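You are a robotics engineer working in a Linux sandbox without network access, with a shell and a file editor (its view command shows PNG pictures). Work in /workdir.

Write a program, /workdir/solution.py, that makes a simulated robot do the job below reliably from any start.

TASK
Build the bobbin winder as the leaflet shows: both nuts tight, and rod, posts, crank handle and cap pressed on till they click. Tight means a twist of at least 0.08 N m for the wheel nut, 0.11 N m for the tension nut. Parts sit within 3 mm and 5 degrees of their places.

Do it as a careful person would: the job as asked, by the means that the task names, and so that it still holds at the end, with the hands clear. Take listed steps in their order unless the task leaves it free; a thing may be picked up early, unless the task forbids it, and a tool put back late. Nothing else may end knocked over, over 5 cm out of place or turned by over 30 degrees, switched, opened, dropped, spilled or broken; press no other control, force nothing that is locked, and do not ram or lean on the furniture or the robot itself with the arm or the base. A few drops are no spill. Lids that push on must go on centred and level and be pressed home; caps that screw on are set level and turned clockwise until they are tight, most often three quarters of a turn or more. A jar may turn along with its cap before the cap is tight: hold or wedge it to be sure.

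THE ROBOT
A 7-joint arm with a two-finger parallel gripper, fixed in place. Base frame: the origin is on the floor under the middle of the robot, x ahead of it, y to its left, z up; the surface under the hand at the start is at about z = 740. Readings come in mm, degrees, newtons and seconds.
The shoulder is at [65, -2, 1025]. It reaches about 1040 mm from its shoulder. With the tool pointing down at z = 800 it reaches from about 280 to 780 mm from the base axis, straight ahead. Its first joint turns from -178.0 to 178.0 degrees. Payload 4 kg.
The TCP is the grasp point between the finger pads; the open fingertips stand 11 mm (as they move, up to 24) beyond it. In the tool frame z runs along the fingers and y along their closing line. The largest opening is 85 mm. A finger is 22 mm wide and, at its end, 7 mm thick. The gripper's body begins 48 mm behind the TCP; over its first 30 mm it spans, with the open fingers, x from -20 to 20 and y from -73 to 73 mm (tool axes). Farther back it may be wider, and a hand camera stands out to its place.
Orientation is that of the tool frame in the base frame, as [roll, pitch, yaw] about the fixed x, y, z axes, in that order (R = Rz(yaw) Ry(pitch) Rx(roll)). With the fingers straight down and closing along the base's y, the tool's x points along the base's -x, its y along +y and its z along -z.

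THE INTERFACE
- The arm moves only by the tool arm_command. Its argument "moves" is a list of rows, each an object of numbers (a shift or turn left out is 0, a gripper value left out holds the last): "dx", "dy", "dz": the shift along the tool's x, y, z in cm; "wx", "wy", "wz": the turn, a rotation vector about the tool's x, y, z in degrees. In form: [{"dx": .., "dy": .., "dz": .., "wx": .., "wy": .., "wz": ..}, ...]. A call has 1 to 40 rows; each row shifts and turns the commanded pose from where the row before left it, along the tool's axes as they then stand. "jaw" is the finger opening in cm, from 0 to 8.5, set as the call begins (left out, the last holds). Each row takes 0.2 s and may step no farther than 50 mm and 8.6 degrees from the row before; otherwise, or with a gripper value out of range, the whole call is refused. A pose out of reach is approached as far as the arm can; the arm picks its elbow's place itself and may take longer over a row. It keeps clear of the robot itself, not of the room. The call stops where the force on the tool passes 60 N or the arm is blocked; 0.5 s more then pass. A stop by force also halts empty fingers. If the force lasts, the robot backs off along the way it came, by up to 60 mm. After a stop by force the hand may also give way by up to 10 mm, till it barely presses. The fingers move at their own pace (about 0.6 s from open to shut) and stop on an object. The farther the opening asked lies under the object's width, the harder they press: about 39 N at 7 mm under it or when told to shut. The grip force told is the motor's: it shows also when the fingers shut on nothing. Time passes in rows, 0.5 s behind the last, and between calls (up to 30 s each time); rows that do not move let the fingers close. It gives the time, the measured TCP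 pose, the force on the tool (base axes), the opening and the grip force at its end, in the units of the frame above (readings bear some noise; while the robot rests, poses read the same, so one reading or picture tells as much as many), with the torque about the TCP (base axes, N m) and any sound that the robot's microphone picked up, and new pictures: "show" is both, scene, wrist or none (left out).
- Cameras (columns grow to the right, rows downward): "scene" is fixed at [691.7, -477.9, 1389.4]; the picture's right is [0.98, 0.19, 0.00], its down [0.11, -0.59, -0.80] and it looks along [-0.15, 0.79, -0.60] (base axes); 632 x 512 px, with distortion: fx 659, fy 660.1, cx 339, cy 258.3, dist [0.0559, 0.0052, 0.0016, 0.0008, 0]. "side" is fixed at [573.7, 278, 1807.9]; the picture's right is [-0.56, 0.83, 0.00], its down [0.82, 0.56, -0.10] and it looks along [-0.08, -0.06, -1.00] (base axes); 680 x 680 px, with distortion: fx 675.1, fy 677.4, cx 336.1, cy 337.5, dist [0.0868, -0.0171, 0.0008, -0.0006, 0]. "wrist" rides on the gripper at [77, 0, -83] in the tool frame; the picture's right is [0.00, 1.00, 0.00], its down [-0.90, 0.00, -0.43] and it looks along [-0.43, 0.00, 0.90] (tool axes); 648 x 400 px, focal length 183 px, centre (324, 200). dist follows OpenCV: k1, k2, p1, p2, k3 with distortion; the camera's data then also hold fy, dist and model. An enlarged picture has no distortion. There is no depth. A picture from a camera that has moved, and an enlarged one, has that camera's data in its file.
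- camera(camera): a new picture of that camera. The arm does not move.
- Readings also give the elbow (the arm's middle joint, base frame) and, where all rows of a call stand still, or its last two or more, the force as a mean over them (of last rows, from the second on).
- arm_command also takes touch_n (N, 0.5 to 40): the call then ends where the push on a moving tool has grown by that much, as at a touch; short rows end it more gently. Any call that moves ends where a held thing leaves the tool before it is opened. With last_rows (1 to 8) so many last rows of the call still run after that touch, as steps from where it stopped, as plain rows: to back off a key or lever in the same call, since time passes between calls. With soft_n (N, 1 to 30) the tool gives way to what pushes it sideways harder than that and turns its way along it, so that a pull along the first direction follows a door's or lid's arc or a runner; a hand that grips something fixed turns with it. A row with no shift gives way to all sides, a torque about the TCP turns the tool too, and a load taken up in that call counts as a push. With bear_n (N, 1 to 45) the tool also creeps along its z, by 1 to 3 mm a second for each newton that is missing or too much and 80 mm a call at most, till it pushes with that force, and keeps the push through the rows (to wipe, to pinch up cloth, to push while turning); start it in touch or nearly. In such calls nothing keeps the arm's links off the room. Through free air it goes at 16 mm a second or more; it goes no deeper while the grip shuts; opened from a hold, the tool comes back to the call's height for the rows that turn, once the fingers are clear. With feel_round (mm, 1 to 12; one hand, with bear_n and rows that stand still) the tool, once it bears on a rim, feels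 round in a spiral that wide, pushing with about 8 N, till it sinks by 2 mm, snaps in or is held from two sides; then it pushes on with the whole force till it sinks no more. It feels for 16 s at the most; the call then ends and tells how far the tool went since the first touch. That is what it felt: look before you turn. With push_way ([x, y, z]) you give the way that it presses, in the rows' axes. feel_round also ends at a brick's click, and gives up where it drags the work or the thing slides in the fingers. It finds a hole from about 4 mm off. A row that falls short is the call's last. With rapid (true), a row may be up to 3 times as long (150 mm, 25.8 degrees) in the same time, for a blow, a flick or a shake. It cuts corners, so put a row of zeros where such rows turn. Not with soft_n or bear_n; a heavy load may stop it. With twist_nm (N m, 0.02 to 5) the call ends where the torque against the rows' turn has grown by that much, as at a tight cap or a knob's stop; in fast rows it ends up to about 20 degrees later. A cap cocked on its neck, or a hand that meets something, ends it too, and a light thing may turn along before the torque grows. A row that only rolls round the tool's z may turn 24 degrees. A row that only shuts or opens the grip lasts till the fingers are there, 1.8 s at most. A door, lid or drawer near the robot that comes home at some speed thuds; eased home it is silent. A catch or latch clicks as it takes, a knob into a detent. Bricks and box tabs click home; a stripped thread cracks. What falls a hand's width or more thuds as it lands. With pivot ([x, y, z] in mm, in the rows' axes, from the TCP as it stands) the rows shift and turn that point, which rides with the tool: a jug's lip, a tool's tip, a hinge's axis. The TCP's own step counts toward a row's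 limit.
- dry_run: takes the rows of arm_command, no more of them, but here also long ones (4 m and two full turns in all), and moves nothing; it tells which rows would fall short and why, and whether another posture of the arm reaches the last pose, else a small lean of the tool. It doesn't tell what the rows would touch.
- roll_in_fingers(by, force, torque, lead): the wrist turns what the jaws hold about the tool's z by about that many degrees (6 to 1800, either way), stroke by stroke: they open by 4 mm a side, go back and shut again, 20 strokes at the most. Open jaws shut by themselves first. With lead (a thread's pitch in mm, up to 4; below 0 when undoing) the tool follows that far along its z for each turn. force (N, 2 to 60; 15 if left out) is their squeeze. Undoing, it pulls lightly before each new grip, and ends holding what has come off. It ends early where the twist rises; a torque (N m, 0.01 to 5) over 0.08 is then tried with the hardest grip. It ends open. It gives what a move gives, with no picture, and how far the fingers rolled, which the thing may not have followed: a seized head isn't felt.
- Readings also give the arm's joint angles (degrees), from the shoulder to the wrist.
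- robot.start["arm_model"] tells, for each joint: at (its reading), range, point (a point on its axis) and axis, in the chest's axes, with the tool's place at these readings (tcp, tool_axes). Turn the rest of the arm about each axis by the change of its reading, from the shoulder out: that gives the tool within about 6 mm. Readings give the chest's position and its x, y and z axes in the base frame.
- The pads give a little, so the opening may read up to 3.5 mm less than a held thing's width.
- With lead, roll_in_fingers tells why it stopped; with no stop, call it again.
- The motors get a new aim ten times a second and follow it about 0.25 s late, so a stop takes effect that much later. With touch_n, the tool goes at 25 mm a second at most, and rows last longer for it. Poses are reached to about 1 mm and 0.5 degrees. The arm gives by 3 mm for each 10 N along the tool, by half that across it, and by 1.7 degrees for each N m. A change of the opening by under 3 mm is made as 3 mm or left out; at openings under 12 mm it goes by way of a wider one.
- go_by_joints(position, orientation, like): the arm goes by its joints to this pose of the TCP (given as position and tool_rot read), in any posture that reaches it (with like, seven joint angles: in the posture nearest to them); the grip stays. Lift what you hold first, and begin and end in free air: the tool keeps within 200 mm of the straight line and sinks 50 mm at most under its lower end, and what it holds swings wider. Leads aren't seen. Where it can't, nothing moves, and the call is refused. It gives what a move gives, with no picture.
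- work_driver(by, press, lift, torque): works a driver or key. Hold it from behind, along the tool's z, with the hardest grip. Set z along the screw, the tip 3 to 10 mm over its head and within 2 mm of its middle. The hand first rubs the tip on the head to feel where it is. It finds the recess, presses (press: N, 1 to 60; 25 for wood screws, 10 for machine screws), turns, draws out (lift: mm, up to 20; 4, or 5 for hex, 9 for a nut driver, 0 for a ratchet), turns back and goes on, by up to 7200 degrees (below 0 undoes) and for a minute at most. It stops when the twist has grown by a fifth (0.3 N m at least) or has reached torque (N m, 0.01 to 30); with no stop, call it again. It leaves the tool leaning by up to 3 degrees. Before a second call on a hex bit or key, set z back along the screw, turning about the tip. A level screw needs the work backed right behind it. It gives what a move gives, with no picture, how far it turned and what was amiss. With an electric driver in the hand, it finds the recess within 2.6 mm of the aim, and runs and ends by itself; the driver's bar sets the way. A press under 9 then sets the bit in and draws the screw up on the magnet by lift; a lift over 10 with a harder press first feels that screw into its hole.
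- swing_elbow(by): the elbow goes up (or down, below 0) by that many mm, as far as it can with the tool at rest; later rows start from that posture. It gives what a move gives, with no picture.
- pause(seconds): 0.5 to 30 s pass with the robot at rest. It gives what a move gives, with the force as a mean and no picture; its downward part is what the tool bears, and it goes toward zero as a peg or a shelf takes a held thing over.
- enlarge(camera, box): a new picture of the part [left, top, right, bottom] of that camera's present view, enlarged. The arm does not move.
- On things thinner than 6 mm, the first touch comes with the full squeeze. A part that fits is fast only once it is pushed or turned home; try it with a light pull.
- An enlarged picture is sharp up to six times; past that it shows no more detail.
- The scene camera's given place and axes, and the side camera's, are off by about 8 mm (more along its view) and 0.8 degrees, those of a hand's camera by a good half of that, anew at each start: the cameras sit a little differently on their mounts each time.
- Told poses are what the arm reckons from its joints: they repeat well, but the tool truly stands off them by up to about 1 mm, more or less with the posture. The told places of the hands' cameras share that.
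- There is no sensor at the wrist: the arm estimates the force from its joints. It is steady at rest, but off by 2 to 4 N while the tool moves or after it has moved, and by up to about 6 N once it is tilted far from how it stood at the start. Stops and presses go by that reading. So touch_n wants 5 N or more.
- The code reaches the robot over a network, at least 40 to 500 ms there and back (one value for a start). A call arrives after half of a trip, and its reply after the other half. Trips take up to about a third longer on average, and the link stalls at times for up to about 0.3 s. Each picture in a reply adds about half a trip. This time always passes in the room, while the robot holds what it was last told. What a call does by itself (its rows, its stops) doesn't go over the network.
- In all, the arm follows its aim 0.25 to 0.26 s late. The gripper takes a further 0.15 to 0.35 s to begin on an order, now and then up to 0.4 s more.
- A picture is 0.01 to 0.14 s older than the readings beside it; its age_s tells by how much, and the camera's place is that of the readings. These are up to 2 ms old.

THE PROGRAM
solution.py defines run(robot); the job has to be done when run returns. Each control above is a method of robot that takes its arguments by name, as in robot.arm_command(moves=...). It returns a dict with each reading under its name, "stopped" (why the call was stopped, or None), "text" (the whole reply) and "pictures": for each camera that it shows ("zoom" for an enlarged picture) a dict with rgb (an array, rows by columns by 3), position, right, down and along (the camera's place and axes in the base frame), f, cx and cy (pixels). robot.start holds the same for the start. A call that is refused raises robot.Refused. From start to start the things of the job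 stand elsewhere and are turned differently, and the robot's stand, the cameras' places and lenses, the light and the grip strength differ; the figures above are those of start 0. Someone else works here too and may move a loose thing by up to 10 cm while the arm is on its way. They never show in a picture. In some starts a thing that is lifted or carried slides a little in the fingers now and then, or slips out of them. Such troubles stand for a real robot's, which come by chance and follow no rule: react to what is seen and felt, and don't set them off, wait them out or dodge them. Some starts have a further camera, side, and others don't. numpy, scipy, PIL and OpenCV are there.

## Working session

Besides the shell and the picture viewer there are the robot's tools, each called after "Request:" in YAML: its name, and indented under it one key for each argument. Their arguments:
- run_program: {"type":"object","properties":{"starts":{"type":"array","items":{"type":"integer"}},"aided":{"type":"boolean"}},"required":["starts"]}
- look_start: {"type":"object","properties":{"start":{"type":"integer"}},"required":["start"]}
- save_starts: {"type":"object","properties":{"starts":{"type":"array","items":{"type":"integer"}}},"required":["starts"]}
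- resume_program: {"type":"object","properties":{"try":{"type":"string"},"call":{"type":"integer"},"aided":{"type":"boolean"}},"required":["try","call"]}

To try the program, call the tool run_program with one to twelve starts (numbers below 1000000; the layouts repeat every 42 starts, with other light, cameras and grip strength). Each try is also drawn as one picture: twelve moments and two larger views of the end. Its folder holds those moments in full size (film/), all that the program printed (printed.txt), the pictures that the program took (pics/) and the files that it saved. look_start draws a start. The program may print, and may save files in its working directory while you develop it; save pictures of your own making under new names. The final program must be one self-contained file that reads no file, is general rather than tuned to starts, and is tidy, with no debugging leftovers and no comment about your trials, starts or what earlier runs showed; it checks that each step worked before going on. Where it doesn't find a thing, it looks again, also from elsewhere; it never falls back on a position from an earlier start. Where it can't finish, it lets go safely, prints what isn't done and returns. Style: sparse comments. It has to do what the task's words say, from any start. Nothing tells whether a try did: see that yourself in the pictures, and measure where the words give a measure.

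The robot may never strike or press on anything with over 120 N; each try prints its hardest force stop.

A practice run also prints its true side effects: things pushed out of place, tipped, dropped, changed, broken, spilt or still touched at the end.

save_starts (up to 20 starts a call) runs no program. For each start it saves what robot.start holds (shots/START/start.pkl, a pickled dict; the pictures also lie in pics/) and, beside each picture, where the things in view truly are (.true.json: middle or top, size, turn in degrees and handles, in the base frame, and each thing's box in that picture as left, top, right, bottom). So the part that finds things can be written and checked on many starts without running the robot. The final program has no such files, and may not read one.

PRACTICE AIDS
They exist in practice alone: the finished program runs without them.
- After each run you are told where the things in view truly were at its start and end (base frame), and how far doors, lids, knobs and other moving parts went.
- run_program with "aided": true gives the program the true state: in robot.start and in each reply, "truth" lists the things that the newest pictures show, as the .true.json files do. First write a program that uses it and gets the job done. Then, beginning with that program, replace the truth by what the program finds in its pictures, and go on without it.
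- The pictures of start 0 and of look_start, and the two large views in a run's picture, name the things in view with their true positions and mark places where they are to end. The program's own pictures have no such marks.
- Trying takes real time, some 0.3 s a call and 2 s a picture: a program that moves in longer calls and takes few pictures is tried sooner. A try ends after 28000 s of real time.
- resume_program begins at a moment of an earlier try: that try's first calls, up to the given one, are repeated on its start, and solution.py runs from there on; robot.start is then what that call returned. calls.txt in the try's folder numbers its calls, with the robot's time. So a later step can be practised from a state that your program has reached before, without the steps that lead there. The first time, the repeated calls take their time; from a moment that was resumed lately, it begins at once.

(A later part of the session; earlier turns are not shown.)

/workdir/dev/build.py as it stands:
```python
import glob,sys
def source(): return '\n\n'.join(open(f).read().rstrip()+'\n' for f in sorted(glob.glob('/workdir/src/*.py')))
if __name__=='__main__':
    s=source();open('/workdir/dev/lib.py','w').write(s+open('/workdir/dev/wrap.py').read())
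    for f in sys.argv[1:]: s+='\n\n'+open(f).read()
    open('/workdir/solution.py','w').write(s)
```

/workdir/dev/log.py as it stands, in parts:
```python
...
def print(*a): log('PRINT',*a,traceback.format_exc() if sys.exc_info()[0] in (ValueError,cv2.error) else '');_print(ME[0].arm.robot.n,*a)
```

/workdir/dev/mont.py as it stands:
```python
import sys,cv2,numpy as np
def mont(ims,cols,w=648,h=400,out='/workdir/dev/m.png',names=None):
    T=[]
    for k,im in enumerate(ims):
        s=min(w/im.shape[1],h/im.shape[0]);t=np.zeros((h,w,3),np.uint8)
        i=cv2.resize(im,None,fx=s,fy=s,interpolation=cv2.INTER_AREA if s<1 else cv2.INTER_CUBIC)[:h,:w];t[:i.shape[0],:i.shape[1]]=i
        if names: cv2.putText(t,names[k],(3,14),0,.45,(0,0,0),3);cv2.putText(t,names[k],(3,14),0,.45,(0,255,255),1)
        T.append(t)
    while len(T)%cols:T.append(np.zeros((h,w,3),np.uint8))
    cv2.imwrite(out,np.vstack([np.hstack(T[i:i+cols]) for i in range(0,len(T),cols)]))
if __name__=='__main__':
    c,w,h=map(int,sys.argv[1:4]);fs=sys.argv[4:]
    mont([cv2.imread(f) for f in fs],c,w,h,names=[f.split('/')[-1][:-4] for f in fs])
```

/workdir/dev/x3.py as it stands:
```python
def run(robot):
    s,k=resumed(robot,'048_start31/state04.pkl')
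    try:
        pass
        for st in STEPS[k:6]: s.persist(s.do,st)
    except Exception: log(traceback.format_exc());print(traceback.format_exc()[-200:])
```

Request:
run_program:
  starts: [72,73,62,67,54,60]

```text
start 72: the program ran to its end; ended at 3540 s after 2228 calls; force stops 0; side effects: none; picture: runs/052_start72/film.png
truly, at the start (base frame, mm): winder base middle [533.0, 165.0, 775.0], turned -50.0 degrees; brass collar middle [170.0, 282.0, 745.0], turned 175.0 degrees; brass collar middle [421.0, 351.0, 761.0], turned 67.0 degrees; drive wheel middle [779.0, -41.0, 753.0], turned -138.0 degrees; tyred spindle middle [428.0, 569.0, 764.0], turned 42.0 degrees; tension disc middle [250.0, 300.0, 766.0], turned -45.0 degrees; tension disc middle [291.0, 259.0, 766.0], turned -45.0 degrees; tension spring middle [221.0, 228.0, 748.0], turned -63.0 degrees; spool seat middle [652.0, -7.0, 744.0], turned -39.0 degrees; large spool middle [582.0, -82.0, 769.0], turned -164.0 degrees; metal bobbin middle [332.0, 515.0, 753.0], turned -77.0 degrees; metal bobbin middle [547.0, 328.0, 745.0], turned -107.0 degrees; metal bobbin middle [327.0, 228.0, 745.0], turned 49.0 degrees; wheel nut middle [204.0, 391.0, 753.0], turned -146.0 degrees; crank handle middle [705.0, -108.0, 748.0], turned 53.0 degrees; tension nut middle [226.0, 444.0, 746.0], turned 99.0 degrees
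truly, at the end (base frame, mm): winder base middle [533.0, 165.0, 775.0], turned -50.0 degrees; brass collar middle [559.0, 147.0, 767.0], turned 93.0 degrees; brass collar middle [599.0, 100.0, 767.0], turned 26.0 degrees; drive wheel middle [599.0, 100.0, 785.0], turned -39.0 degrees; tyred spindle middle [559.0, 147.0, 796.0], turned -9.0 degrees; tension disc middle [462.0, 185.0, 777.0], turned -148.0 degrees; tension disc middle [461.0, 185.0, 772.0], turned -118.0 degrees; tension spring middle [461.0, 185.0, 788.0], turned -119.0 degrees; spool seat middle [491.0, 270.0, 773.0], turned 61.0 degrees; large spool middle [491.0, 271.0, 806.0], turned 144.0 degrees; metal bobbin middle [559.0, 147.0, 813.0], turned -71.0 degrees; metal bobbin middle [536.0, 232.0, 767.0], turned -149.0 degrees; metal bobbin middle [566.0, 203.0, 767.0], turned 78.0 degrees; wheel nut middle [599.0, 100.0, 806.0], turned 33.0 degrees; crank handle middle [624.0, 66.0, 800.0], turned 119.0 degrees; tension nut middle [461.0, 185.0, 802.0], turned -79.0 degrees
Setback: the cap is not where it was.
The bobbin winder is built; 4 clicks were heard.

start 73: the program ran to its end; ended at 3501 s after 2387 calls; force stops 0; side effects: bw spool cap on the floor; picture: runs/052_start73/film.png
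truly, at the start (base frame, mm): winder base middle [650.0, 305.0, 775.0], turned 0.0 degrees; brass collar middle [256.0, 368.0, 745.0], turned 46.0 degrees; brass collar middle [475.0, 201.0, 745.0], turned 29.0 degrees; drive wheel middle [890.0, 200.0, 753.0], turned -95.0 degrees; tyred spindle middle [426.0, 148.0, 764.0], turned -105.0 degrees; tension disc middle [375.0, 193.0, 766.0], turned 1.0 degrees; tension disc middle [433.0, 194.0, 766.0], turned 1.0 degrees; tension spring middle [278.0, 172.0, 748.0], turned -45.0 degrees; spool seat middle [720.0, 169.0, 744.0], turned 62.0 degrees; large spool middle [918.0, 378.0, 769.0], turned 141.0 degrees; metal bobbin middle [636.0, 136.0, 745.0], turned 86.0 degrees; metal bobbin middle [497.0, 464.0, 745.0], turned -167.0 degrees; metal bobbin middle [573.0, 134.0, 745.0], turned 83.0 degrees; wheel nut middle [549.0, 201.0, 746.0], turned -180.0 degrees; crank handle middle [729.0, 414.0, 748.0], turned 31.0 degrees; tension nut middle [322.0, 488.0, 746.0], turned 117.0 degrees
truly, at the end (base frame, mm): winder base middle [650.0, 305.0, 775.0], turned 0.0 degrees; brass collar middle [681.0, 312.0, 767.0], turned -95.0 degrees; brass collar middle [742.0, 312.0, 767.0], turned 175.0 degrees; drive wheel middle [742.0, 313.0, 785.0], turned 1.0 degrees; tyred spindle middle [680.0, 312.0, 796.0], turned -5.0 degrees; tension disc middle [588.0, 262.0, 777.0], turned -7.0 degrees; tension disc middle [589.0, 263.0, 772.0], turned -14.0 degrees; tension spring middle [589.0, 263.0, 788.0], turned -39.0 degrees; spool seat middle [542.0, 340.0, 773.0], turned 27.0 degrees; large spool middle [542.0, 341.0, 806.0], turned 45.0 degrees; metal bobbin middle [636.0, 136.0, 745.0], turned 86.0 degrees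; metal bobbin middle [497.0, 464.0, 745.0], turned -167.0 degrees; metal bobbin middle [573.0, 134.0, 745.0], turned 83.0 degrees; wheel nut middle [742.0, 313.0, 806.0], turned -93.0 degrees; crank handle middle [781.0, 313.0, 800.0], turned -171.0 degrees; tension nut middle [588.0, 263.0, 802.0], turned 9.0 degrees
Setback: stopped in row 22: the held thing left the tool; the commanded pose is now the measured one.
Setback: the wheel nut is not where it was.
Setback: the cap sits too deep in the fingers.
Setback: the base is not where it was.
Setback: the base is not where it was.
Setback: the base is not where it was.
Setback: stopped in row 28: the held thing left the tool; the commanded pose is now the measured one.
Setback: no cap is to be seen.
Not done: cap, metal bobbin, metal bobbin, metal bobbin

start 62: the program ran to its end; ended at 2124 s after 1212 calls; force stops 0; side effects: none; picture: runs/052_start62/film.png
truly, at the start (base frame, mm): winder base middle [459.0, -207.0, 775.0], turned -90.0 degrees; brass collar middle [301.0, -175.0, 745.0], turned 130.0 degrees; brass collar middle [568.0, -250.0, 745.0], turned -114.0 degrees; drive wheel middle [325.0, -507.0, 753.0], turned -81.0 degrees; tyred spindle middle [615.0, -50.0, 764.0], turned 97.0 degrees; tension disc middle [339.0, 85.0, 766.0], turned -90.0 degrees; tension disc middle [339.0, 27.0, 766.0], turned -90.0 degrees; tension spring middle [452.0, 102.0, 764.0], turned 32.0 degrees; spool seat middle [587.0, -563.0, 744.0], turned 92.0 degrees; large spool middle [448.0, -492.0, 769.0], turned 170.0 degrees; metal bobbin middle [347.0, -228.0, 745.0], turned 103.0 degrees; metal bobbin middle [400.0, 204.0, 745.0], turned 17.0 degrees; metal bobbin middle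 [312.0, -33.0, 745.0], turned -151.0 degrees; wheel nut middle [626.0, 93.0, 746.0], turned 89.0 degrees; crank handle middle [520.0, -397.0, 748.0], turned -139.0 degrees; tension nut middle [286.0, 135.0, 746.0], turned -116.0 degrees
truly, at the end (base frame, mm): winder base middle [459.0, -208.0, 775.0], turned -90.0 degrees; brass collar middle [468.0, -238.0, 767.0], turned 95.0 degrees; brass collar middle [468.0, -299.0, 767.0], turned 157.0 degrees; drive wheel middle [467.0, -299.0, 785.0], turned -92.0 degrees; tyred spindle middle [467.0, -238.0, 796.0], turned 3.0 degrees; tension disc middle [417.0, -146.0, 777.0], turned 177.0 degrees; tension disc middle [417.0, -146.0, 772.0], turned -173.0 degrees; tension spring middle [417.0, -146.0, 788.0], turned -55.0 degrees; spool seat middle [495.0, -99.0, 773.0], turned -40.0 degrees; large spool middle [495.0, -99.0, 806.0], turned 81.0 degrees; metal bobbin middle [505.0, -158.0, 767.0], turned 13.0 degrees; metal bobbin middle [467.0, -238.0, 813.0], turned -97.0 degrees; metal bobbin middle [509.0, -199.0, 767.0], turned 119.0 degrees; wheel nut middle [467.0, -300.0, 806.0], turned -5.0 degrees; crank handle middle [466.0, -338.0, 800.0], turned -120.0 degrees; tension nut middle [417.0, -146.0, 802.0], turned 135.0 degrees
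Setback: stopped in row 4: the held thing left the tool; the commanded pose is now the measured one.
Setback: the spool seat is not where it was.
The bobbin winder is built; 5 clicks were heard.

start 67: the program ran to its end; ended at 1800 s after 979 calls; force stops 0; side effects: none; picture: runs/052_start67/film.png
truly, at the start (base frame, mm): winder base middle [471.0, 136.0, 775.0], turned 141.0 degrees; brass collar middle [541.0, 357.0, 745.0], turned -96.0 degrees; brass collar middle [636.0, 206.0, 745.0], turned 46.0 degrees; drive wheel middle [655.0, -38.0, 753.0], turned -92.0 degrees; tyred spindle middle [367.0, 582.0, 764.0], turned 79.0 degrees; tension disc middle [250.0, 300.0, 766.0], turned -45.0 degrees; tension disc middle [291.0, 259.0, 766.0], turned -45.0 degrees; tension spring middle [214.0, 275.0, 748.0], turned -175.0 degrees; spool seat middle [847.0, 8.0, 744.0], turned -36.0 degrees; large spool middle [683.0, -177.0, 769.0], turned 119.0 degrees; metal bobbin middle [335.0, 474.0, 761.0], turned 0.0 degrees; metal bobbin middle [487.0, 450.0, 745.0], turned 7.0 degrees; metal bobbin middle [301.0, 333.0, 761.0], turned 40.0 degrees; wheel nut middle [199.0, 322.0, 762.0], turned -145.0 degrees; crank handle middle [797.0, -71.0, 748.0], turned 141.0 degrees; tension nut middle [493.0, 289.0, 746.0], turned 97.0 degrees
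truly, at the end (base frame, mm): winder base middle [471.0, 136.0, 775.0], turned 141.0 degrees; brass collar middle [395.0, 188.0, 767.0], turned -84.0 degrees; brass collar middle [443.0, 149.0, 767.0], turned 41.0 degrees; drive wheel middle [395.0, 187.0, 785.0], turned 139.0 degrees; tyred spindle middle [443.0, 149.0, 796.0], turned -13.0 degrees; tension disc middle [546.0, 129.0, 777.0], turned 155.0 degrees; tension disc middle [546.0, 129.0, 772.0], turned 148.0 degrees; tension spring middle [546.0, 130.0, 788.0], turned 42.0 degrees; spool seat middle [532.0, 39.0, 773.0], turned 82.0 degrees; large spool middle [532.0, 40.0, 806.0], turned 7.0 degrees; metal bobbin middle [443.0, 149.0, 813.0], turned -105.0 degrees; metal bobbin middle [446.0, 92.0, 767.0], turned -62.0 degrees; metal bobbin middle [481.0, 69.0, 767.0], turned -7.0 degrees; wheel nut middle [395.0, 188.0, 806.0], turned 131.0 degrees; crank handle middle [366.0, 213.0, 800.0], turned 80.0 degrees; tension nut middle [546.0, 129.0, 802.0], turned -34.0 degrees
The bobbin winder is built; 5 clicks were heard.

start 54: the program ran to its end; ended at 1916 s after 1079 calls; force stops 0; side effects: none; picture: runs/052_start54/film.png
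truly, at the start (base frame, mm): winder base middle [413.0, -207.0, 775.0], turned -89.0 degrees; brass collar middle [304.0, -260.0, 745.0], turned 66.0 degrees; brass collar middle [548.0, -34.0, 745.0], turned 63.0 degrees; drive wheel middle [363.0, -445.0, 753.0], turned -30.0 degrees; tyred spindle middle [299.0, -54.0, 764.0], turned -1.0 degrees; tension disc middle [289.0, 85.0, 766.0], turned -90.0 degrees; tension disc middle [289.0, 27.0, 766.0], turned -90.0 degrees; tension spring middle [355.0, 74.0, 764.0], turned -16.0 degrees; spool seat middle [541.0, -218.0, 744.0], turned 150.0 degrees; large spool middle [359.0, -563.0, 769.0], turned 8.0 degrees; metal bobbin middle [558.0, 191.0, 745.0], turned -75.0 degrees; metal bobbin middle [278.0, -97.0, 745.0], turned -28.0 degrees; metal bobbin middle [573.0, 143.0, 745.0], turned 49.0 degrees; wheel nut middle [294.0, 201.0, 746.0], turned -147.0 degrees; crank handle middle [535.0, -562.0, 748.0], turned -34.0 degrees; tension nut middle [431.0, 43.0, 762.0], turned 142.0 degrees
truly, at the end (base frame, mm): winder base middle [412.0, -207.0, 775.0], turned -89.0 degrees; brass collar middle [422.0, -299.0, 767.0], turned 85.0 degrees; brass collar middle [421.0, -238.0, 767.0], turned 139.0 degrees; drive wheel middle [422.0, -299.0, 785.0], turned -90.0 degrees; tyred spindle middle [421.0, -238.0, 796.0], turned -75.0 degrees; tension disc middle [369.0, -146.0, 777.0], turned 173.0 degrees; tension disc middle [369.0, -146.0, 772.0], turned -172.0 degrees; tension spring middle [369.0, -145.0, 788.0], turned -99.0 degrees; spool seat middle [447.0, -99.0, 773.0], turned 9.0 degrees; large spool middle [447.0, -99.0, 806.0], turned 41.0 degrees; metal bobbin middle [421.0, -238.0, 813.0],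 turned -67.0 degrees; metal bobbin middle [458.0, -156.0, 767.0], turned -117.0 degrees; metal bobbin middle [462.0, -199.0, 767.0], turned 125.0 degrees; wheel nut middle [422.0, -299.0, 806.0], turned 83.0 degrees; crank handle middle [422.0, -338.0, 800.0], turned -148.0 degrees; tension nut middle [369.0, -146.0, 802.0], turned 32.0 degrees
Setback: stopped in row 5: the held thing left the tool; the commanded pose is now the measured one.
The bobbin winder is built; 5 clicks were heard.

start 60: the program ran to its end; ended at 2215 s after 1434 calls; force stops 0; side effects: none; picture: runs/052_start60/film.png
truly, at the start (base frame, mm): winder base middle [368.0, -33.0, 775.0], turned 2.0 degrees; brass collar middle [423.0, 79.0, 745.0], turned -102.0 degrees; brass collar middle [438.0, 128.0, 761.0], turned 177.0 degrees; drive wheel middle [310.0, -247.0, 753.0], turned 84.0 degrees; tyred spindle middle [514.0, -139.0, 764.0], turned -125.0 degrees; tension disc middle [289.0, 185.0, 766.0], turned -90.0 degrees; tension disc middle [289.0, 127.0, 766.0], turned -90.0 degrees; tension spring middle [473.0, 296.0, 748.0], turned 53.0 degrees; spool seat middle [294.0, -348.0, 744.0], turned 91.0 degrees; large spool middle [430.0, -418.0, 769.0], turned -164.0 degrees; metal bobbin middle [235.0, 86.0, 745.0], turned 33.0 degrees; metal bobbin middle [221.0, 175.0, 745.0], turned -20.0 degrees; metal bobbin middle [564.0, -28.0, 745.0], turned -33.0 degrees; wheel nut middle [487.0, 77.0, 746.0], turned 0.0 degrees; crank handle middle [520.0, -333.0, 748.0], turned -32.0 degrees; tension nut middle [305.0, 290.0, 746.0], turned -37.0 degrees
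truly, at the end (base frame, mm): winder base middle [368.0, -33.0, 775.0], turned 2.0 degrees; brass collar middle [459.0, -22.0, 767.0], turned -25.0 degrees; brass collar middle [397.0, -24.0, 767.0], turned 174.0 degrees; drive wheel middle [459.0, -22.0, 785.0], turned 0.0 degrees; tyred spindle middle [398.0, -24.0, 796.0], turned -124.0 degrees; tension disc middle [307.0, -77.0, 777.0], turned -145.0 degrees; tension disc middle [307.0, -77.0, 772.0], turned -132.0 degrees; tension spring middle [308.0, -77.0, 788.0], turned -103.0 degrees; spool seat middle [259.0, -1.0, 773.0], turned 53.0 degrees; large spool middle [260.0, 0.0, 806.0], turned -160.0 degrees; metal bobbin middle [317.0, 12.0, 767.0], turned 28.0 degrees; metal bobbin middle [358.0, 16.0, 767.0], turned -78.0 degrees; metal bobbin middle [398.0, -24.0, 813.0], turned -1.0 degrees; wheel nut middle [460.0, -22.0, 806.0], turned 115.0 degrees; crank handle middle [498.0, -22.0, 800.0], turned -107.0 degrees; tension nut middle [307.0, -77.0, 802.0], turned -129.0 degrees
Setback: stopped in row 4: the held thing left the tool; the commanded pose is now the measured one.
Setback: stopped in row 4: the held thing left the tool; the commanded pose is now the measured one.
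Setback: stopped in row 12: the held thing left the tool; the commanded pose is now the measured one.
The bobbin winder is built; 5 clicks were heard.
```

```bash
cd /workdir; ls runs/052_start72 runs/052_start73; wc -l runs/052_start72/calls.txt; head -5 runs/052_start72/calls.txt; tail -60 runs/052_start72/calls.txt | cut -c1-200; cat dev/res.sh; cat dev/before.py
```

```text
runs/052_start72:
calls.txt
film
film.png
pics
printed.txt
solution.py

runs/052_start73:
calls.txt
film
film.png
pics
printed.txt
solution.py
2228 runs/052_start72/calls.txt
1 1.4 s arm_command
2 10.0 s go_by_joints
3 11.5 s pause
4 11.9 s camera
5 15.7 s arm_command
2169 3466.6 s enlarge
2170 3469.2 s arm_command
2171 3470.8 s pause
2172 3471.0 s camera
2173 3471.3 s enlarge
2174 3471.7 s enlarge
2175 3474.3 s arm_command
2176 3475.9 s pause
2177 3476.1 s camera
2178 3476.5 s enlarge
2179 3476.8 s enlarge
2180 3479.7 s arm_command
2181 3480.8 s arm_command
2182 3482.9 s arm_command
2183 3484.9 s arm_command
2184 3486.8 s arm_command
2185 3488.3 s arm_command
2186 3489.9 s pause
2187 3490.2 s enlarge
2188 3493.1 s arm_command
2189 3494.6 s pause
2190 3494.9 s enlarge
2191 3496.0 s arm_command
2192 3500.2 s arm_command
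2193 3501.7 s pause
2194 3501.9 s camera
2195 3502.3 s enlarge
2196 3502.7 s enlarge
2197 3505.3 s arm_command
2198 3506.8 s pause
2199 3507.1 s camera
2200 3507.4 s enlarge
2201 3507.8 s enlarge
2202 3510.4 s arm_command
2203 3511.9 s pause
2204 3512.1 s camera
2205 3512.4 s enlarge
2206 3512.7 s enlarge
2207 3514.8 s arm_command
2208 3516.4 s pause
2209 3516.7 s camera
2210 3517.0 s enlarge
2211 3517.3 s enlarge
2212 3520.0 s arm_command
2213 3521.5 s pause
2214 3521.7 s camera
2215 3522.1 s enlarge
2216 3522.4 s enlarge
2217 3525.0 s arm_command
2218 3526.6 s pause
2219 3526.8 s camera
2220 3527.1 s enlarge
2221 3527.4 s enlarge
2222 3530.4 s arm_command
2223 3531.6 s arm_command
2224 3533.7 s arm_command
2225 3535.4 s arm_command
2226 3537.3 s arm_command
2227 3538.6 s arm_command
2228 3539.7 s arm_command
#!/bin/bash
# res.sh RUN K [extra python]: builds a resume program and prints the call number
cd /workdir
cat > dev/x3.py <<F
def run(robot):
    s,k=resumed(robot,'$1/state$2.pkl')
    try:
        $3
        for st in STEPS[k:${4:-19}]: s.persist(s.do,st)
    except Exception: log(traceback.format_exc());print(traceback.format_exc()[-200:])
F
python3 dev/build.py dev/wrap.py dev/log.py dev/x3.py
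python3 -c "import pickle;print(pickle.load(open('runs/$1/state$2.pkl','rb'))['n'])"
# montage of the pictures taken just before each re-survey of a clean run
import sys,glob,subprocess
d='/workdir/runs/'+sys.argv[1];L=[l.split() for l in open(d+'/calls.txt')];n=0;last=-100;N=[]
for i,l in enumerate(L):
    if l[3] in('camera','enlarge'): n+=1
    if all(x[3]=='enlarge' for x in L[i:i+4]) and len(L[i:i+4])==4:
        if i-last>25: print('survey at call',l[0],l[1],'pic',n);N.append(n)
        last=i
P=[p for p in sorted(glob.glob(d+'/pics/*.png'),key=lambda p:int(p.split('/')[-1].split('_')[0])) if not p.split('/')[-1].startswith('000')]
subprocess.run(['python3','/workdir/dev/mont.py','3','420','260']+[p for n in N[1:] for p in P[n-5:n-2]]+(P[-int(sys.argv[2]):] if len(sys.argv)>2 else []))
```

View /workdir/runs/052_start72/film.png

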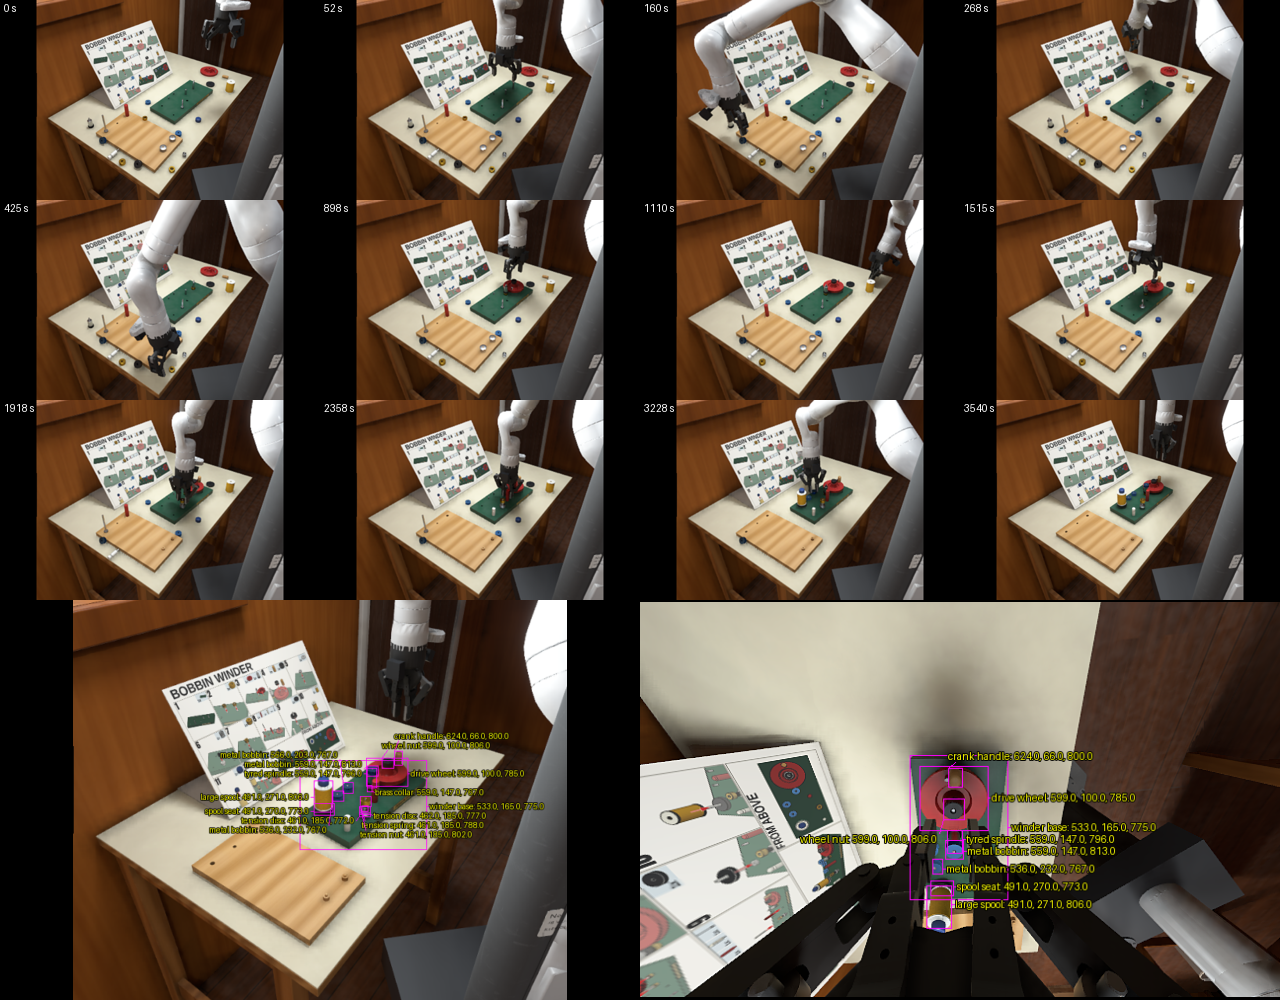

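```bash
cd /workdir && cat dev/log.py dev/x2.py dev/wrap.py; cat dev/mont.py; ls runs/052_start72/pics | wc -l;  ls runs/052_start72/pics | head -8; sed -n 1,60p runs/052_start72/printed.txt
```

```text
import traceback
LOG=[];NPIC=[0];ME=[None]
def log(*a):
    s=' '.join(('%.2f'%x if isinstance(x,(float,np.floating)) else str(x)) for x in a)
    with open('log.txt','a') as f: f.write('%d %.0f %s\n'%(ME[0].arm.robot.n,ME[0].arm.robot.t,s))
def dbg(views,things,tag):
    ims=[]
    for v in views:
        k=300/len(v.rgb);im=cv2.resize(v.rgb[:,:,::-1],(300,300),interpolation=cv2.INTER_CUBIC if k>1 else cv2.INTER_AREA);im=np.clip(im*(210/max(np.percentile(im,97),30)),0,255).astype('uint8')
        for t,c in zip(things,((0,255,0),(0,0,255))):
            for u in Trace(t.shape,t.pose,v,step=float(round(t.shape.reach/6))).pixels: cv2.circle(im,tuple(int(round(((x+.5)*k-.5)*16)) for x in u),10,c,-1,cv2.LINE_AA,4)
        ims.append(im)
    cv2.imwrite('d%04d_%s.jpg'%(ME[0].arm.robot.n,tag),np.hstack(ims))
class Counted:
    def __init__(s,r,n=0): s.r=r;s.n=n;s.t=r.start.get('t',0);s.start=r.start;s.Refused=r.Refused
    def __getattr__(s,k):
        def f(**kw):
            s.n+=1;r=getattr(s.r,k)(**kw);s.t=r.get('t',s.t)
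            h=[l for l in r['text'].split('\n') if l.startswith('heard') or 'out of reach' in l]
            if k=='roll_in_fingers': log('   roll',kw,r.get('fingers rolled'),np.array(r['position']),r['joint angles'][6],r['stopped'],h)
            elif 'twist_nm' in kw: log('   swing',np.array(r['position']),r['tool_rot'][2],'F',np.array(r['ft_force']),'M',np.array(r['moment']),r['grip_width'],r['gripper_force'],r['stopped'],h)
            elif r['stopped'] or h: log('   stop',k,(r['stopped'] or '').split(';')[0].replace('the force on the tool changed by as much as was asked','touch'),h,np.array(r.get('ft_force')))
            return r
        return f
def hook(cls,name,after=None,before=None):
    old=getattr(cls,name)
    def f(s,*a,**k):
        b=before(s,*a,**k) if before else None
        r=old(s,*a,**k)
        if after: after(s,r,b,*a,**k)
        return r
    setattr(cls,name,f)
GS=[]
_gi=Guess.__init__
def gi(s,shape,pose,views,*a,**k): _gi(s,shape,pose,views,*a,**k);GS.append((s,views));del GS[:-40]
Guess.__init__=gi
def gbest(shape): return max((g for g in GS if g[0].shape is shape and g[1] is GS[-1][1]),key=lambda g:g[0].score)
_ins=Scout.inspect
def ins(s,t,*a):
    m=t.middle
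    try: return _ins(s,t,*a)
    finally:
        c=[g for g in GS if g[0].pose is t.pose] or [g for g in GS[-1:] if g[0].shape is t.shape]
        if c: g,v=c[0];log(' inspect',t.shape.name,g.middle.round(),'moved',g.middle-m,'tilt',round(angle(g.axis,Z)),'a',g.agreement);dbg(v,[g],'see')
hook(Scout,'examine',lambda s,r,b,sp:log('examine',sp.mean(0).round(),len(sp),[(t.shape.name,round(angle(t.axis,Z)),round(float(t.agreement),2)) for t in s.room.loose[b:]]),lambda s,sp:len(s.room.loose))
Scout.inspect=ins
hook(Handler,'take',lambda s,r,b,t,p:log('  took',s.width,s.arm.opening),lambda s,t,p:log('  plan',p.cost,'tilts',round(angle(p.take.pose[:3,2],-Z)),round(angle(p.leave.pose[:3,2],-Z)),'w',p.width,p.take.opening,p.leave.opening,'drop',p.take.drop,p.leave.drop,'held',(inv(p.leave.pose)@p.goal.pose)[:3,3],'q',posture(p.take.pose).round(),posture(p.leave.pose).round()))
def rg(s,r,b,*a):
    T=s.arm.pose;sh=s.held.shape;mid=lambda p:carry(p,Z*sh.height/2);G=[g for g,v in GS if v is GS[-1][1]];v=GS[-1][1]
    f=lambda g:'%s %.1fdeg s%d a%.2f%s'%(mid(inv(T)@g.pose)-mid(b),np.degrees(np.cross(b[:3,2],(inv(T)@g.pose)[:3,2])[1]),g.score,g.agreement,' SLID'*int(norm(g.pose-G[0].pose)>.3 and norm(T@s.held.pose-g.pose)<1e-3))
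    log('  held',' | '.join(map(f,G)));dbg(v,[Thing(sh,T@s.held.pose)],'held');HELD[s.arm.robot.n]=(sh.name,b,s.held.pose,s.arm.opening,s.first_fit);pickle.dump(HELD,open('held.pkl','wb'))
HELD={}
hook(Handler,'gauge',rg,lambda s,*a:s.held.pose)
hook(Handler,'gauge_by_touch',lambda s,r,b,e:log('  bytouch',e,r))
hook(Scout,'refit_base',lambda s,r,b:log('  refit'))
_mb=Room.move_base
def mb(s,p): log('  base',carry(p-s.base.pose,AXLE_AT),carry(p-s.base.pose,ROD_AT));_mb(s,p)
Room.move_base=mb
_ag=agreement;AG=[0]
def agreement(*a): AG[0]=_ag(*a);return AG[0]
hook(Scout,'glance_at_base',lambda s,r,b:log('  glance',AG[0]))
hook(Handler,'lower',lambda s,r,b,p,*a:log('  lower',a,s.arm.pose[:3,3]-p[:3,3],'F',s.arm.force-b),lambda s,*a:s.arm.force)
def ck(s,r,b,t,*a,**k): g,v=gbest(t.shape);log(' check',t.shape.name,r,g.place-t.place,'a',g.agreement,*(['yaw',wrap(bearing(g.pose[:3,0])-bearing(s.room.base.pose[:3,0]))] if t.shape is WHEEL else []));dbg(v,[g],'check')
hook(Handler,'check',ck)
hook(Scout,'search',lambda s,r,b,*a,**k:log('survey missing',[x.name for x in s.missing()],[(t.shape.name,round(angle(t.axis,Z))) for t in s.room.loose if t.axis[2]<.9],'cpu',time.process_time()))
def state(s,step):
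    pickle.dump(dict(room=pack_room(s.room),mount=a.mount,aim=a.aim,k=k,n=a.robot.n),open('state%02d%s.pkl'%(k,'_%d'%a.robot.n if os.path.exists('state%02d.pkl'%k) else ''),'wb'))
hook(Builder,'do',None,state)
def pan(s,r,b,*a):
    if DUMP: pickle.dump(dict(room=pack_room(s.room),mount=s.arm.mount,pan=[pack(v) for v in r]),open('survey%d.pkl'%s.arm.robot.n,'wb'))
DUMP=True
hook(Scout,'panoramas',pan)
def resumed(robot,path):
    d=pickle.load(open('/workdir/runs/'+path,'rb'));robot=Counted(robot,d['n']);robot.start=robot.arm_command(moves=[{}],show='wrist')
    s=ME[0]=Builder(robot);s.room=unpack_room(d['room']);s.arm.mount=d['mount'];s.arm.aim=d['aim'];s.to_do=STEPS[d['k']:];return s,d['k']
_print=print
def print(*a): log('PRINT',*a,traceback.format_exc() if sys.exc_info()[0] in (ValueError,cv2.error) else '');_print(ME[0].arm.robot.n,*a)
def run(robot):
    s=ME[0]=Builder(Counted(robot))
    try: s.build()
    except Exception: log(traceback.format_exc());print(traceback.format_exc()[-200:])
import pickle,time,sys,os
np.set_printoptions(precision=2,suppress=True,linewidth=200)
def pack(v): return dict(png=np.frombuffer(v.packed,np.uint8),pose=v.pose,focal=v.focal,centre=v.centre,blinds=[(b.pose,b.half) for b in v.blinds])
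def unpack(d): return Panorama(cv2.imdecode(d['png'],1),d['pose'],d['focal'],d['centre'],[Solid(*b) for b in d['blinds']])
SHAPES={s.name:s for s in KIT+[BASE,RACK,TABLE,LEAFLET]}
def pack_room(r): return [[(t.shape.name,t.pose) for t in g] for g in ([r.table,r.base,r.rack,r.leaflet],r.loose,r.built)]+[r.white]
def unpack_room(d):
    r=Room();(r.table,r.base,r.rack,r.leaflet),r.loose,r.built=[[Thing(SHAPES[n],p) for n,p in g] for g in d[:3]];r.white=d[3] if len(d)>3 else None;return r
import sys,cv2,numpy as np
def mont(ims,cols,w=648,h=400,out='/workdir/dev/m.png',names=None):
    T=[]
    for k,im in enumerate(ims):
        s=min(w/im.shape[1],h/im.shape[0]);t=np.zeros((h,w,3),np.uint8)
        i=cv2.resize(im,None,fx=s,fy=s,interpolation=cv2.INTER_AREA if s<1 else cv2.INTER_CUBIC)[:h,:w];t[:i.shape[0],:i.shape[1]]=i
        if names: cv2.putText(t,names[k],(3,14),0,.45,(0,0,0),3);cv2.putText(t,names[k],(3,14),0,.45,(0,255,255),1)
        T.append(t)
    while len(T)%cols:T.append(np.zeros((h,w,3),np.uint8))
    cv2.imwrite(out,np.vstack([np.hstack(T[i:i+cols]) for i in range(0,len(T),cols)]))
if __name__=='__main__':
    c,w,h=map(int,sys.argv[1:4]);fs=sys.argv[4:]
    mont([cv2.imread(f) for f in fs],c,w,h,names=[f.split('/')[-1][:-4] for f in fs])
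1710
000_scene.json
000_scene.png
000_side.json
000_side.png
000_wrist.json
000_wrist.png
005_wrist.json
005_wrist.png
Setback: the cap is not where it was.
The bobbin winder is built; 4 clicks were heard.
```

```bash
cd /workdir && cat src/40_vision.py
```

```text
# ---------------------------------------------------------------- pictures

CHANCE = 0.17  # share of an outline that clutter may bear out


class View:
    """A picture with the pose of its camera and the solids that stand in its way."""

    def __init__(self, rgb, pose, focal, centre, blinds=(), source=None):
        self.rgb, self.pose, self.focal, self.centre = rgb, pose, focal, np.asarray(centre, float)
        self.size, self.blinds, self.source = np.array(rgb.shape[1::-1]), list(blinds), source

    @property
    def eye(self):
        return self.pose[:3, 3]

    def tone(self):
        return cv2.GaussianBlur(16 * np.sqrt(self.rgb.astype(np.float32) + 12), (0, 0), 0.7)

    def grain(self):
        """Edge direction as (cos 2a, sin 2a), faded where the edge drowns in noise."""
        gx, gy = (cv2.Sobel(self.tone, cv2.CV_32F, *order) / 8 for order in ((1, 0), (0, 1)))
        xx, yy, xy = (cv2.GaussianBlur((a * b).sum(2), (0, 0), 0.8)
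                      for a, b in ((gx, gx), (gy, gy), (gx, gy)))
        power = xx + yy
        floor = 3 * np.median(power[::3, ::3]) + 4 + 0.5 * cv2.GaussianBlur(power, (0, 0), 2.5)
        return np.dstack([xx - yy, 2 * xy]) / (power + floor)[..., None]

    def pixels(self, local):
        return self.centre + self.focal * local[..., :2] / np.maximum(local[..., 2:], 1)

    def project(self, points):
        return self.pixels(carry(inv(self.pose), points))

    def within(self, pixels, margin=2):
        return ((pixels > margin) & (pixels < self.size - 1 - margin)).all(-1)

    def shows(self, points, solids=()):
        whole = self.source or self
        return whole.within(whole.project(points)) & ~hidden([*self.blinds, *solids], self.eye, points)

    def patch(self, point, radius, scale, solids=()):
        """The view turned to face a point, at so many pixels to the mm there."""
        way = carry(inv(self.pose), point)
        rotation, focal, half = swing(Z, way), scale * norm(way), int(radius * scale)
        fine = 2 if focal * way[2] < 0.6 * self.focal * norm(way) else 1
        size = (2 * half + 1) * fine
        old = np.array([[self.focal, 0, self.centre[0]], [0, self.focal, self.centre[1]], [0, 0, 1]])
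        new = np.array([[1, 0, (1 - size) / 2], [0, 1, (1 - size) / 2], [0, 0, focal * fine]])
        rgb = cv2.warpPerspective(self.rgb, old @ rotation @ new, (size, size),
                                  flags=cv2.WARP_INVERSE_MAP | cv2.INTER_CUBIC,
                                  borderMode=cv2.BORDER_REPLICATE)
        rgb = cv2.resize(rgb, (2 * half + 1,) * 2, interpolation=cv2.INTER_AREA)
        blinds = [s for s in (*self.blinds, *solids) if s.hides(self.eye, point[None], radius)[0]]
        return View(rgb, self.pose @ frame(rotation=rotation), focal, (half, half), blinds, self)

    def shrunk(self, times):
        rgb = cv2.resize(self.rgb, None, fx=1 / times, fy=1 / times, interpolation=cv2.INTER_AREA)
        return View(rgb, self.pose, self.focal / times, (self.centre + 0.5) / times - 0.5, self.blinds)


class Panorama(View):
    """A large view, kept packed to save memory."""

    @property
    def rgb(self):
        return unpacked(self.packed)

    @rgb.setter
    def rgb(self, rgb):
        self.packed = cv2.imencode(".jpg", rgb, [cv2.IMWRITE_JPEG_QUALITY, 97])[1].tobytes()


@functools.lru_cache(maxsize=1)
def unpacked(packed):
    return cv2.imdecode(np.frombuffer(packed, np.uint8), cv2.IMREAD_COLOR)


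def patches(views, point, radius, scales, solids):
    """For each scale, the views' patches round a point."""
    return list(zip(*([view.patch(point, radius, scale, solids) for scale in scales] for view in views)))


def sample(image, pixels):
    pixels = pixels.astype(np.float32)
    return cv2.remap(image, pixels[..., 0], pixels[..., 1], cv2.INTER_LINEAR,
                     borderMode=cv2.BORDER_REPLICATE)


class Trace:
    """The edges of a shape as one view should show them."""

    def __init__(self, shape, pose, view, solids=(), step=1.0):
        points, tangents, lengths = shape.edges(carry(inv(pose), view.eye), step)
        seen = view.shows(carry(pose, points), solids)
        self.view, self.points, self.lengths = view, points[seen], lengths[seen]
        self.pixels = view.project(carry(pose, self.points))
        along = view.project(carry(pose, self.points + 0.1 * tangents[seen])) - self.pixels
        self.across = unit(along)[:, ::-1] * [1, -1]

    def support(self, shifts=np.zeros((1, 1, 2))):
        """Length of outline that the picture bears out, for each shift in pixels."""
        if not len(self.points):
            return np.zeros(len(shifts))
        x, y = self.across.T
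        wanted = np.column_stack([x * x - y * y, 2 * x * y]) * self.lengths[:, None]
        pixels, shifts = self.pixels.astype(np.float32), shifts.astype(np.float32)
        found = cv2.remap(self.view.grain, pixels[:, 0] + shifts[..., 0], pixels[:, 1] + shifts[..., 1],
                          cv2.INTER_LINEAR)
        return found.reshape(len(shifts), -1) @ wanted.ravel().astype(np.float32)

    def offsets(self, reach):
        """Distance across the outline to the best edge in the picture, and that edge's weight."""
        steps = np.arange(-int(reach) - 2, int(reach) + 3)
        line = self.pixels[:, None] + steps[:, None] * self.across[:, None]
        along = self.across[:, None, ::-1] * [1, -1]
        tones = sum(sample(self.view.tone, line + a * along) for a in (-1.5, 0, 1.5)) / 3
        slope = norm(tones[:, 2:] - tones[:, :-2], axis=2) / 2
        mid, steps = slope[:, 1:-1], steps[2:-2]
        peak = (mid >= slope[:, :-2]) & (mid > slope[:, 2:])
        best = (peak * mid / (mid + 8) * np.exp(-0.85 * (steps / reach) ** 2)).argmax(1)
        rows = np.arange(len(best))
        a, b, c = (slope[rows, best + k] for k in range(3))
        offset = steps[best] + np.clip(0.5 * (a - c) / np.minimum(a - 2 * b + c, -1e-6), -0.5, 0.5)
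        return offset, peak[rows, best] * b * b / (b * b + 25) * self.lengths


def fit_edges(shape, views, placing, spread, reaches, solids=(), mounting=None):
    """Finds x so that the shape at placing(x) lies on the pictures' edges; spread is x's prior."""
    spread = np.asarray(spread, float)
    x = np.zeros(len(spread))
    told, prior = [view.pose for view in views], np.diag(1 / spread ** 2)
    mounting = mounting or (lambda x: np.eye(4))
    for reach in reaches:
        rows = []
        nudged = [(placing(x + d), mounting(x + d)) for d in 0.01 * np.eye(len(x))]
        for view, camera in zip(views, told):
            trace = Trace(shape, placing(x), view, solids)
            if len(trace.points) > 3:
                moved = [view.pixels(carry(inv(camera @ mount) @ pose, trace.points))
                         for pose, mount in nudged]
                slopes = ((moved - trace.pixels) * trace.across).sum(2).T / 0.01
                rows.append((slopes, *trace.offsets(reach)))
        if not rows:
            break
        slopes, offsets, weights = joined(rows)
        step = np.zeros(len(x))
        for scale in (0.7, 0.7, 0.4, 0.3, 0.3, 0.3):
            robust = weights / (1 + ((offsets - slopes @ step) / (scale * reach)) ** 2) ** 2
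            step = np.linalg.solve(slopes.T * robust @ slopes + prior,
                                   slopes.T * robust @ offsets - prior @ x)
        x += step
        for view, camera in zip(views, told):
            view.pose = camera @ mounting(x)
    return x


def agreement(shape, pose, views, solids=()):
    """Share of the outline in view that the pictures bear out."""
    traces = [Trace(shape, pose, view, solids) for view in views]
    return sum(t.support()[0] for t in traces) / (sum(t.lengths.sum() for t in traces) + 5)


def slid(pose):
    """Placing by a shift and a turn about the vertical."""
    return lambda x: frame(pose[:3, 3] + x[:3], turn(Z, x[3]) @ pose[:3, :3])


def best_shift(shape, pose, views, shifts, solids=(), step=1.0, exact=False):
    """Of these shifts, the one that the pictures bear out best: support, length in view, shift."""
    total, length = np.zeros(len(shifts)), 0.0
    for view in views:
        trace = Trace(shape, pose, view, solids, step)
        if len(trace.points):
            points = carry(pose, trace.points if exact else trace.points.mean(0, keepdims=True))
            total += np.concatenate([
                trace.support(view.project(points + some[:, None]) - view.project(points))
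                for some in np.array_split(shifts, 1 + len(shifts) // 250)])
            length += trace.lengths.sum()
    return total.max(), length, shifts[total.argmax()]


def ranked_poses(shape, poses, views, shifts, **options):
    tries = [(*best_shift(shape, pose, views, shifts, **options), pose) for pose in poses]
    tries.sort(key=lambda t: CHANCE * t[1] - t[0])
    return [shifted(pose, shift) for _, _, shift, pose in tries]


def best_pose(shape, poses, views, shifts, **options):
    return ranked_poses(shape, poses, views, shifts, **options)[0]


def fitted(shape, pose, views, spread, solids=()):
    """The pose, shifted and turned about the vertical on to the pictures' edges."""
    return slid(pose)(fit_edges(shape, views, slid(pose), spread, [4, 3, 2, 2], solids))
```

```bash
cd /workdir && cat > dev/tl.py <<'E'
# compact timeline of a clean run: tl.py RUN_startN [from to]
import sys
L=[l.split() for l in open('/workdir/runs/'+sys.argv[1]+'/calls.txt')]
a,b=(int(sys.argv[2]),int(sys.argv[3])) if len(sys.argv)>2 else (0,len(L))
c=dict(arm_command='.',pause='p',camera='C',enlarge='E',roll_in_fingers='R',go_by_joints='J')
for i in range(a,b,100): print('%4d %5.0f'%(i+1,float(L[i][1])),''.join(c[l[3]] for l in L[i:min(i+100,b)]))
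E
python3 dev/tl.py 052_start72 300 2228; echo; python3 dev/tl.py 052_start73 1000 1900
```

```text
 301   484 ...pE...pCE.p.....pE.pE.pCEE.pCEE.pCEE.pCEE.pCEE.pCEE..pE.pE...pE...pCE.p.....pE.pE...pE.pE...pE....
 401   645 pCE.p......pE.pE..RRRRRR..pE.pE.pE.pE..pCEE.pCEE.pCEE.pCEE.pCEE.pCEE.........pE.pE..pCEE.pCEE.pCEE.p
 501   997 CEE.pCEE.pCEE........pE.pE..pCEE..J.pCEE.pCEE.pCEE.pCEE.pCEE..pE.pE...pE..pE....pE.pE...pE...pCE.p..
 601  1155 .pE.p...pE.p...pE.p...pE.p...pE.p...pE.p...pE.p...pE.p...pE.p...pE.p...pE.p...pE.p...pE.p...pE.p...p
 701  1292 E.p...pE.p...pE.p.......J..pE.pE..pCEE.pCEE.pCEE.pCEE.pCEE.pCEE.....................pE.pE..pCEE.pCEE
 801  1424 .pCEE.pCEE.pCEE.pCEE..pE.pE....pE..pCE.p...pE.p...pE.p.....pE.pE.pCEE..J.pCEE.pCEE.pCEE.pCEE.pCEE..p
 901  1556 E.pE...pE..pCE.p...pE.p.....pE.pE...pE.pE...pE...pCE.p......pE.pE...pE.pE...pE...pCE.p...pE.p...pE.p
1001  1718 ......pE.pE..RRRRRR..pE.pE.pCEE.pCEE.pCEE.pCEE.pCEE.pCEE..pE.pE....pE....pCE.p...pE.p...pE.p...pE.p.
1101  2064 ..pE.p...pE.p...pE.p...pE.p...pE.p...pE.p...pE.p...pE.p...pE.p...pE.p...pE.p...pE.p...pE.p...pE.p...
1201  2198 .pE.p.......pE.pE.pCEE.pCEE.pCEE.pCEE.pCEE.pCEE..........pE.pE.pCEE.pCEE.pCEE.pCEE.pCEE.pCEE..pE.pE.
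1301  2333 ..pE....pCE.p......pE.pE..........pE.pE..pE.pE...pE....pCE.p.....pE.pE.pCEE.pCEE.pCEE.pCEE.pCEE.pCEE
1401  2480 ............pE.pE.pCEE.pCEE.pCEE.pCEE.pCEE.pCEE..pE.pE.....pE...pCE.p...pE.p...pE.p...pE.p...pE.p...
1501  2633 ....pE.pE.pCEE..J.pCEE.pCEE.pCEE.pCEE.pCEE..pE.pE...pE...pCE.p.......pE.pE.pCEE.pCEE.pCEE.pCEE.pCEE.
1601  2778 pCEE..pE.pE.pE.pE....J.pCEEEEEEEEE.pCEEEEEEEEEEE.pCEEEEEEEEEEE.pCEEEEEEEEEE.pCEEEEEEEEEE.pCEEEEEEEEE
1701  2869 EEEE.pCEEEEEEEEEEE..J.pCEEEEEEEEE.pCEEEEEEEEE.pE.pE.pE.pE..pCEE.pCEE.pCEE.pCEE.pCEE.pCEE..pE.pE...pE
1801  2991 ...pCE.p....pE.p...pE.p...pE.p...pE.p.....pE.pE.pCEE.pCEE.pCEE.pCEE.pCEE.pCEE..........pE.pE.pCEE.pC
1901  3120 EE.pCEE.pCEE.pCEE.pCEE..pE.pE....pE....pCE.p.....pE...pE...pE.pE...pE....pCE.p...pE.p.......pE.pE..p
2001  3258 CEE.pCEE.pCEE.pCEE.pCEE.pCEE..pE.pE...pE...pCE.p.....pE.pE.pE.pE..pCEE.pCEE.pCEE.pCEE.pCEE.pCEE.....
2101  3387 .pE.pE..pCEE.pCEE.pCEE.pCEE.pCEE.pCEE......pE.pE..pCEE.pCEE.pCEE.pCEE.pCEE.pCEE......pE.pE..pCEE.pCE
2201  3508 E.pCEE.pCEE.pCEE.pCEE.......

1001  1552 pE.pE..pE.pE...pE....pCE.p.....pE.pE............pE.pE..pE.pE.....pE...pCE.p......pE.pE...pE.pE.....p
1101  1710 E...pCE.p.......pE.pE...pE.pE....pE..pCE........pCEEEEEEE.pCEEEEEEEEEEE.pCEEEEEEEEEE.pCEEEEEEEEEEE.p
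1201  1824 CEEEEEEEEEEE..J.pCEEEEEEEEEE.pCEEEEEEEEEEEEEE.pCEEEEEEEEEEEEE.pCEEEEEEEEEEEE.pCEEEEEEEEE.pE.pE...pE.
1301  1888 .pE....pE.pE...pE...pC........pCEEEEEEEEE.pCEEEEEEEEE.pCEEEEEEEEEE.pCEEEEEEEEE.pCEEEEEEEEEEEEE.pCEEE
1401  1974 EEEEE.pCEEEEEEEEEE..pE.pE...pE...pC........pCEEEEEEE.pCEEEEEEEEEEE.pCEEEEEEEEE.pCEEEEEEEEEEE.pCEEEEE
1501  2066 EEEEEE.pCEEEEEEEEEEEEE.pCEEEEEEEEEEEEE.pCEEEEEEEEEEE..J.pCEEEEEEEEE.pE.pE.....pE...pC......pCEEEEEEE
1601  2162 EEE.pCEEEEEEEE.pCEEEEEEEEEE.pCEEEEEEEEE.pCEEEEEEEEEEEEE.pCEEEEEEEEEEEE.pCEEEEEEEEE..J.pCEEEEEEEEEEE.
1701  2222 .pE.pE.pE..J..pE...pE.pE.pE.pE...pE.pE.pE.pE...pE.pE.pE.pE...pE.pE.pE.pE.pE.pE.pE.pE.pE.pE.pE.pE.pE.
1801  2453 pE.pE.pE.pE.pE.pE.pE..pCEEEEEEE.pCEEEEEEEEEEE.pCEEEEEEEEEE.pCEEEEEEEEEEEE.pCEEEEEEEEEEE.pCEEEEEEEEEE
```

```bash
cd /workdir && python3 dev/tl.py 052_start72 0 300; cat runs/052_start72/pics/005_wrist.json; ls runs/052_start72/pics/*.png | sort -V | sed -n 4,26p | xargs -n1 basename | tr '\n' ' '; python3 dev/mont.py 3 560 346 $(ls runs/052_start72/pics/*.png | sort -V | sed -n 7,15p); sed -n 1,256p src/20_shapes.py | grep -n "BASE\|_AT" 
```

```text
   1     1 .JpC.pC.pC.pCEE.pCEE.pCEE.pCEE.pCEE.pCEE..J.pCEEEEEEEEEE.pCEEEEEEEEEEE.pCEEEEEEEE.pCEEEEEEEEEEEEE.pC
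 101   110 EEEEEEEE.pCEEEEEEEE.pCEEEEEEEE.pE...pE.pE.pE...pE.pE.pE.pE...pE.pE.pE.pE.pE.pE.pE.pE..pE.pE.pE.pE..p
 201   334 CEE.pCEE.pCEE.pCEE.pCEE.pCEE..pE.pE...pE..pCE.p......pE.pE...pE.pE...pE....pCE.p.....pE...pE...pE.pE
{"position": [403.4, 151.3, 1256.8], "right": [0.4029, -0.9152, 0.0017], "down": [-0.9151, -0.4029, 0.0138], "along": [-0.0119, -0.0071, -0.9999], "f": 183.3, "cx": 324.0, "cy": 200.0, "age_s": 0.133}005_wrist.png 009_wrist.png 013_wrist.png 017_wrist.png 018_zoom.png 019_zoom.png 023_wrist.png 024_zoom.png 025_zoom.png 029_wrist.png 030_zoom.png 031_zoom.png 035_wrist.png 036_zoom.png 037_zoom.png 041_wrist.png 042_zoom.png 043_zoom.png 047_wrist.png 048_zoom.png 049_zoom.png 056_wrist.png 057_zoom.png 193:AXLE_AT, SPINDLE_AT, STUD_AT = np.array([[92.0, 8, 0], [30.3, 8, 0], [-62, -42, 0]])
194:ROD_AT, GUIDE_AT, RED_POST_AT = np.array([[-108.0, 36, 0], [-122, -42, 0], [-4, -26, 0]])
195:PEGS_AT = np.array([[-50.0, 46, 0], [-8, 50, 0]])
201:BASE = Slab("winder base", (150, 70), 22,
202:            holes=[(*ROD_AT[:2], 4.3), (*GUIDE_AT[:2], 3.25), (*RED_POST_AT[:2], 5.25)],
203:            extras=[(AXLE, AXLE_AT), (SPINDLE_PIN, SPINDLE_AT), (STUD, STUD_AT),
204:                    (PEG, PEGS_AT[0]), (PEG, PEGS_AT[1])])
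```

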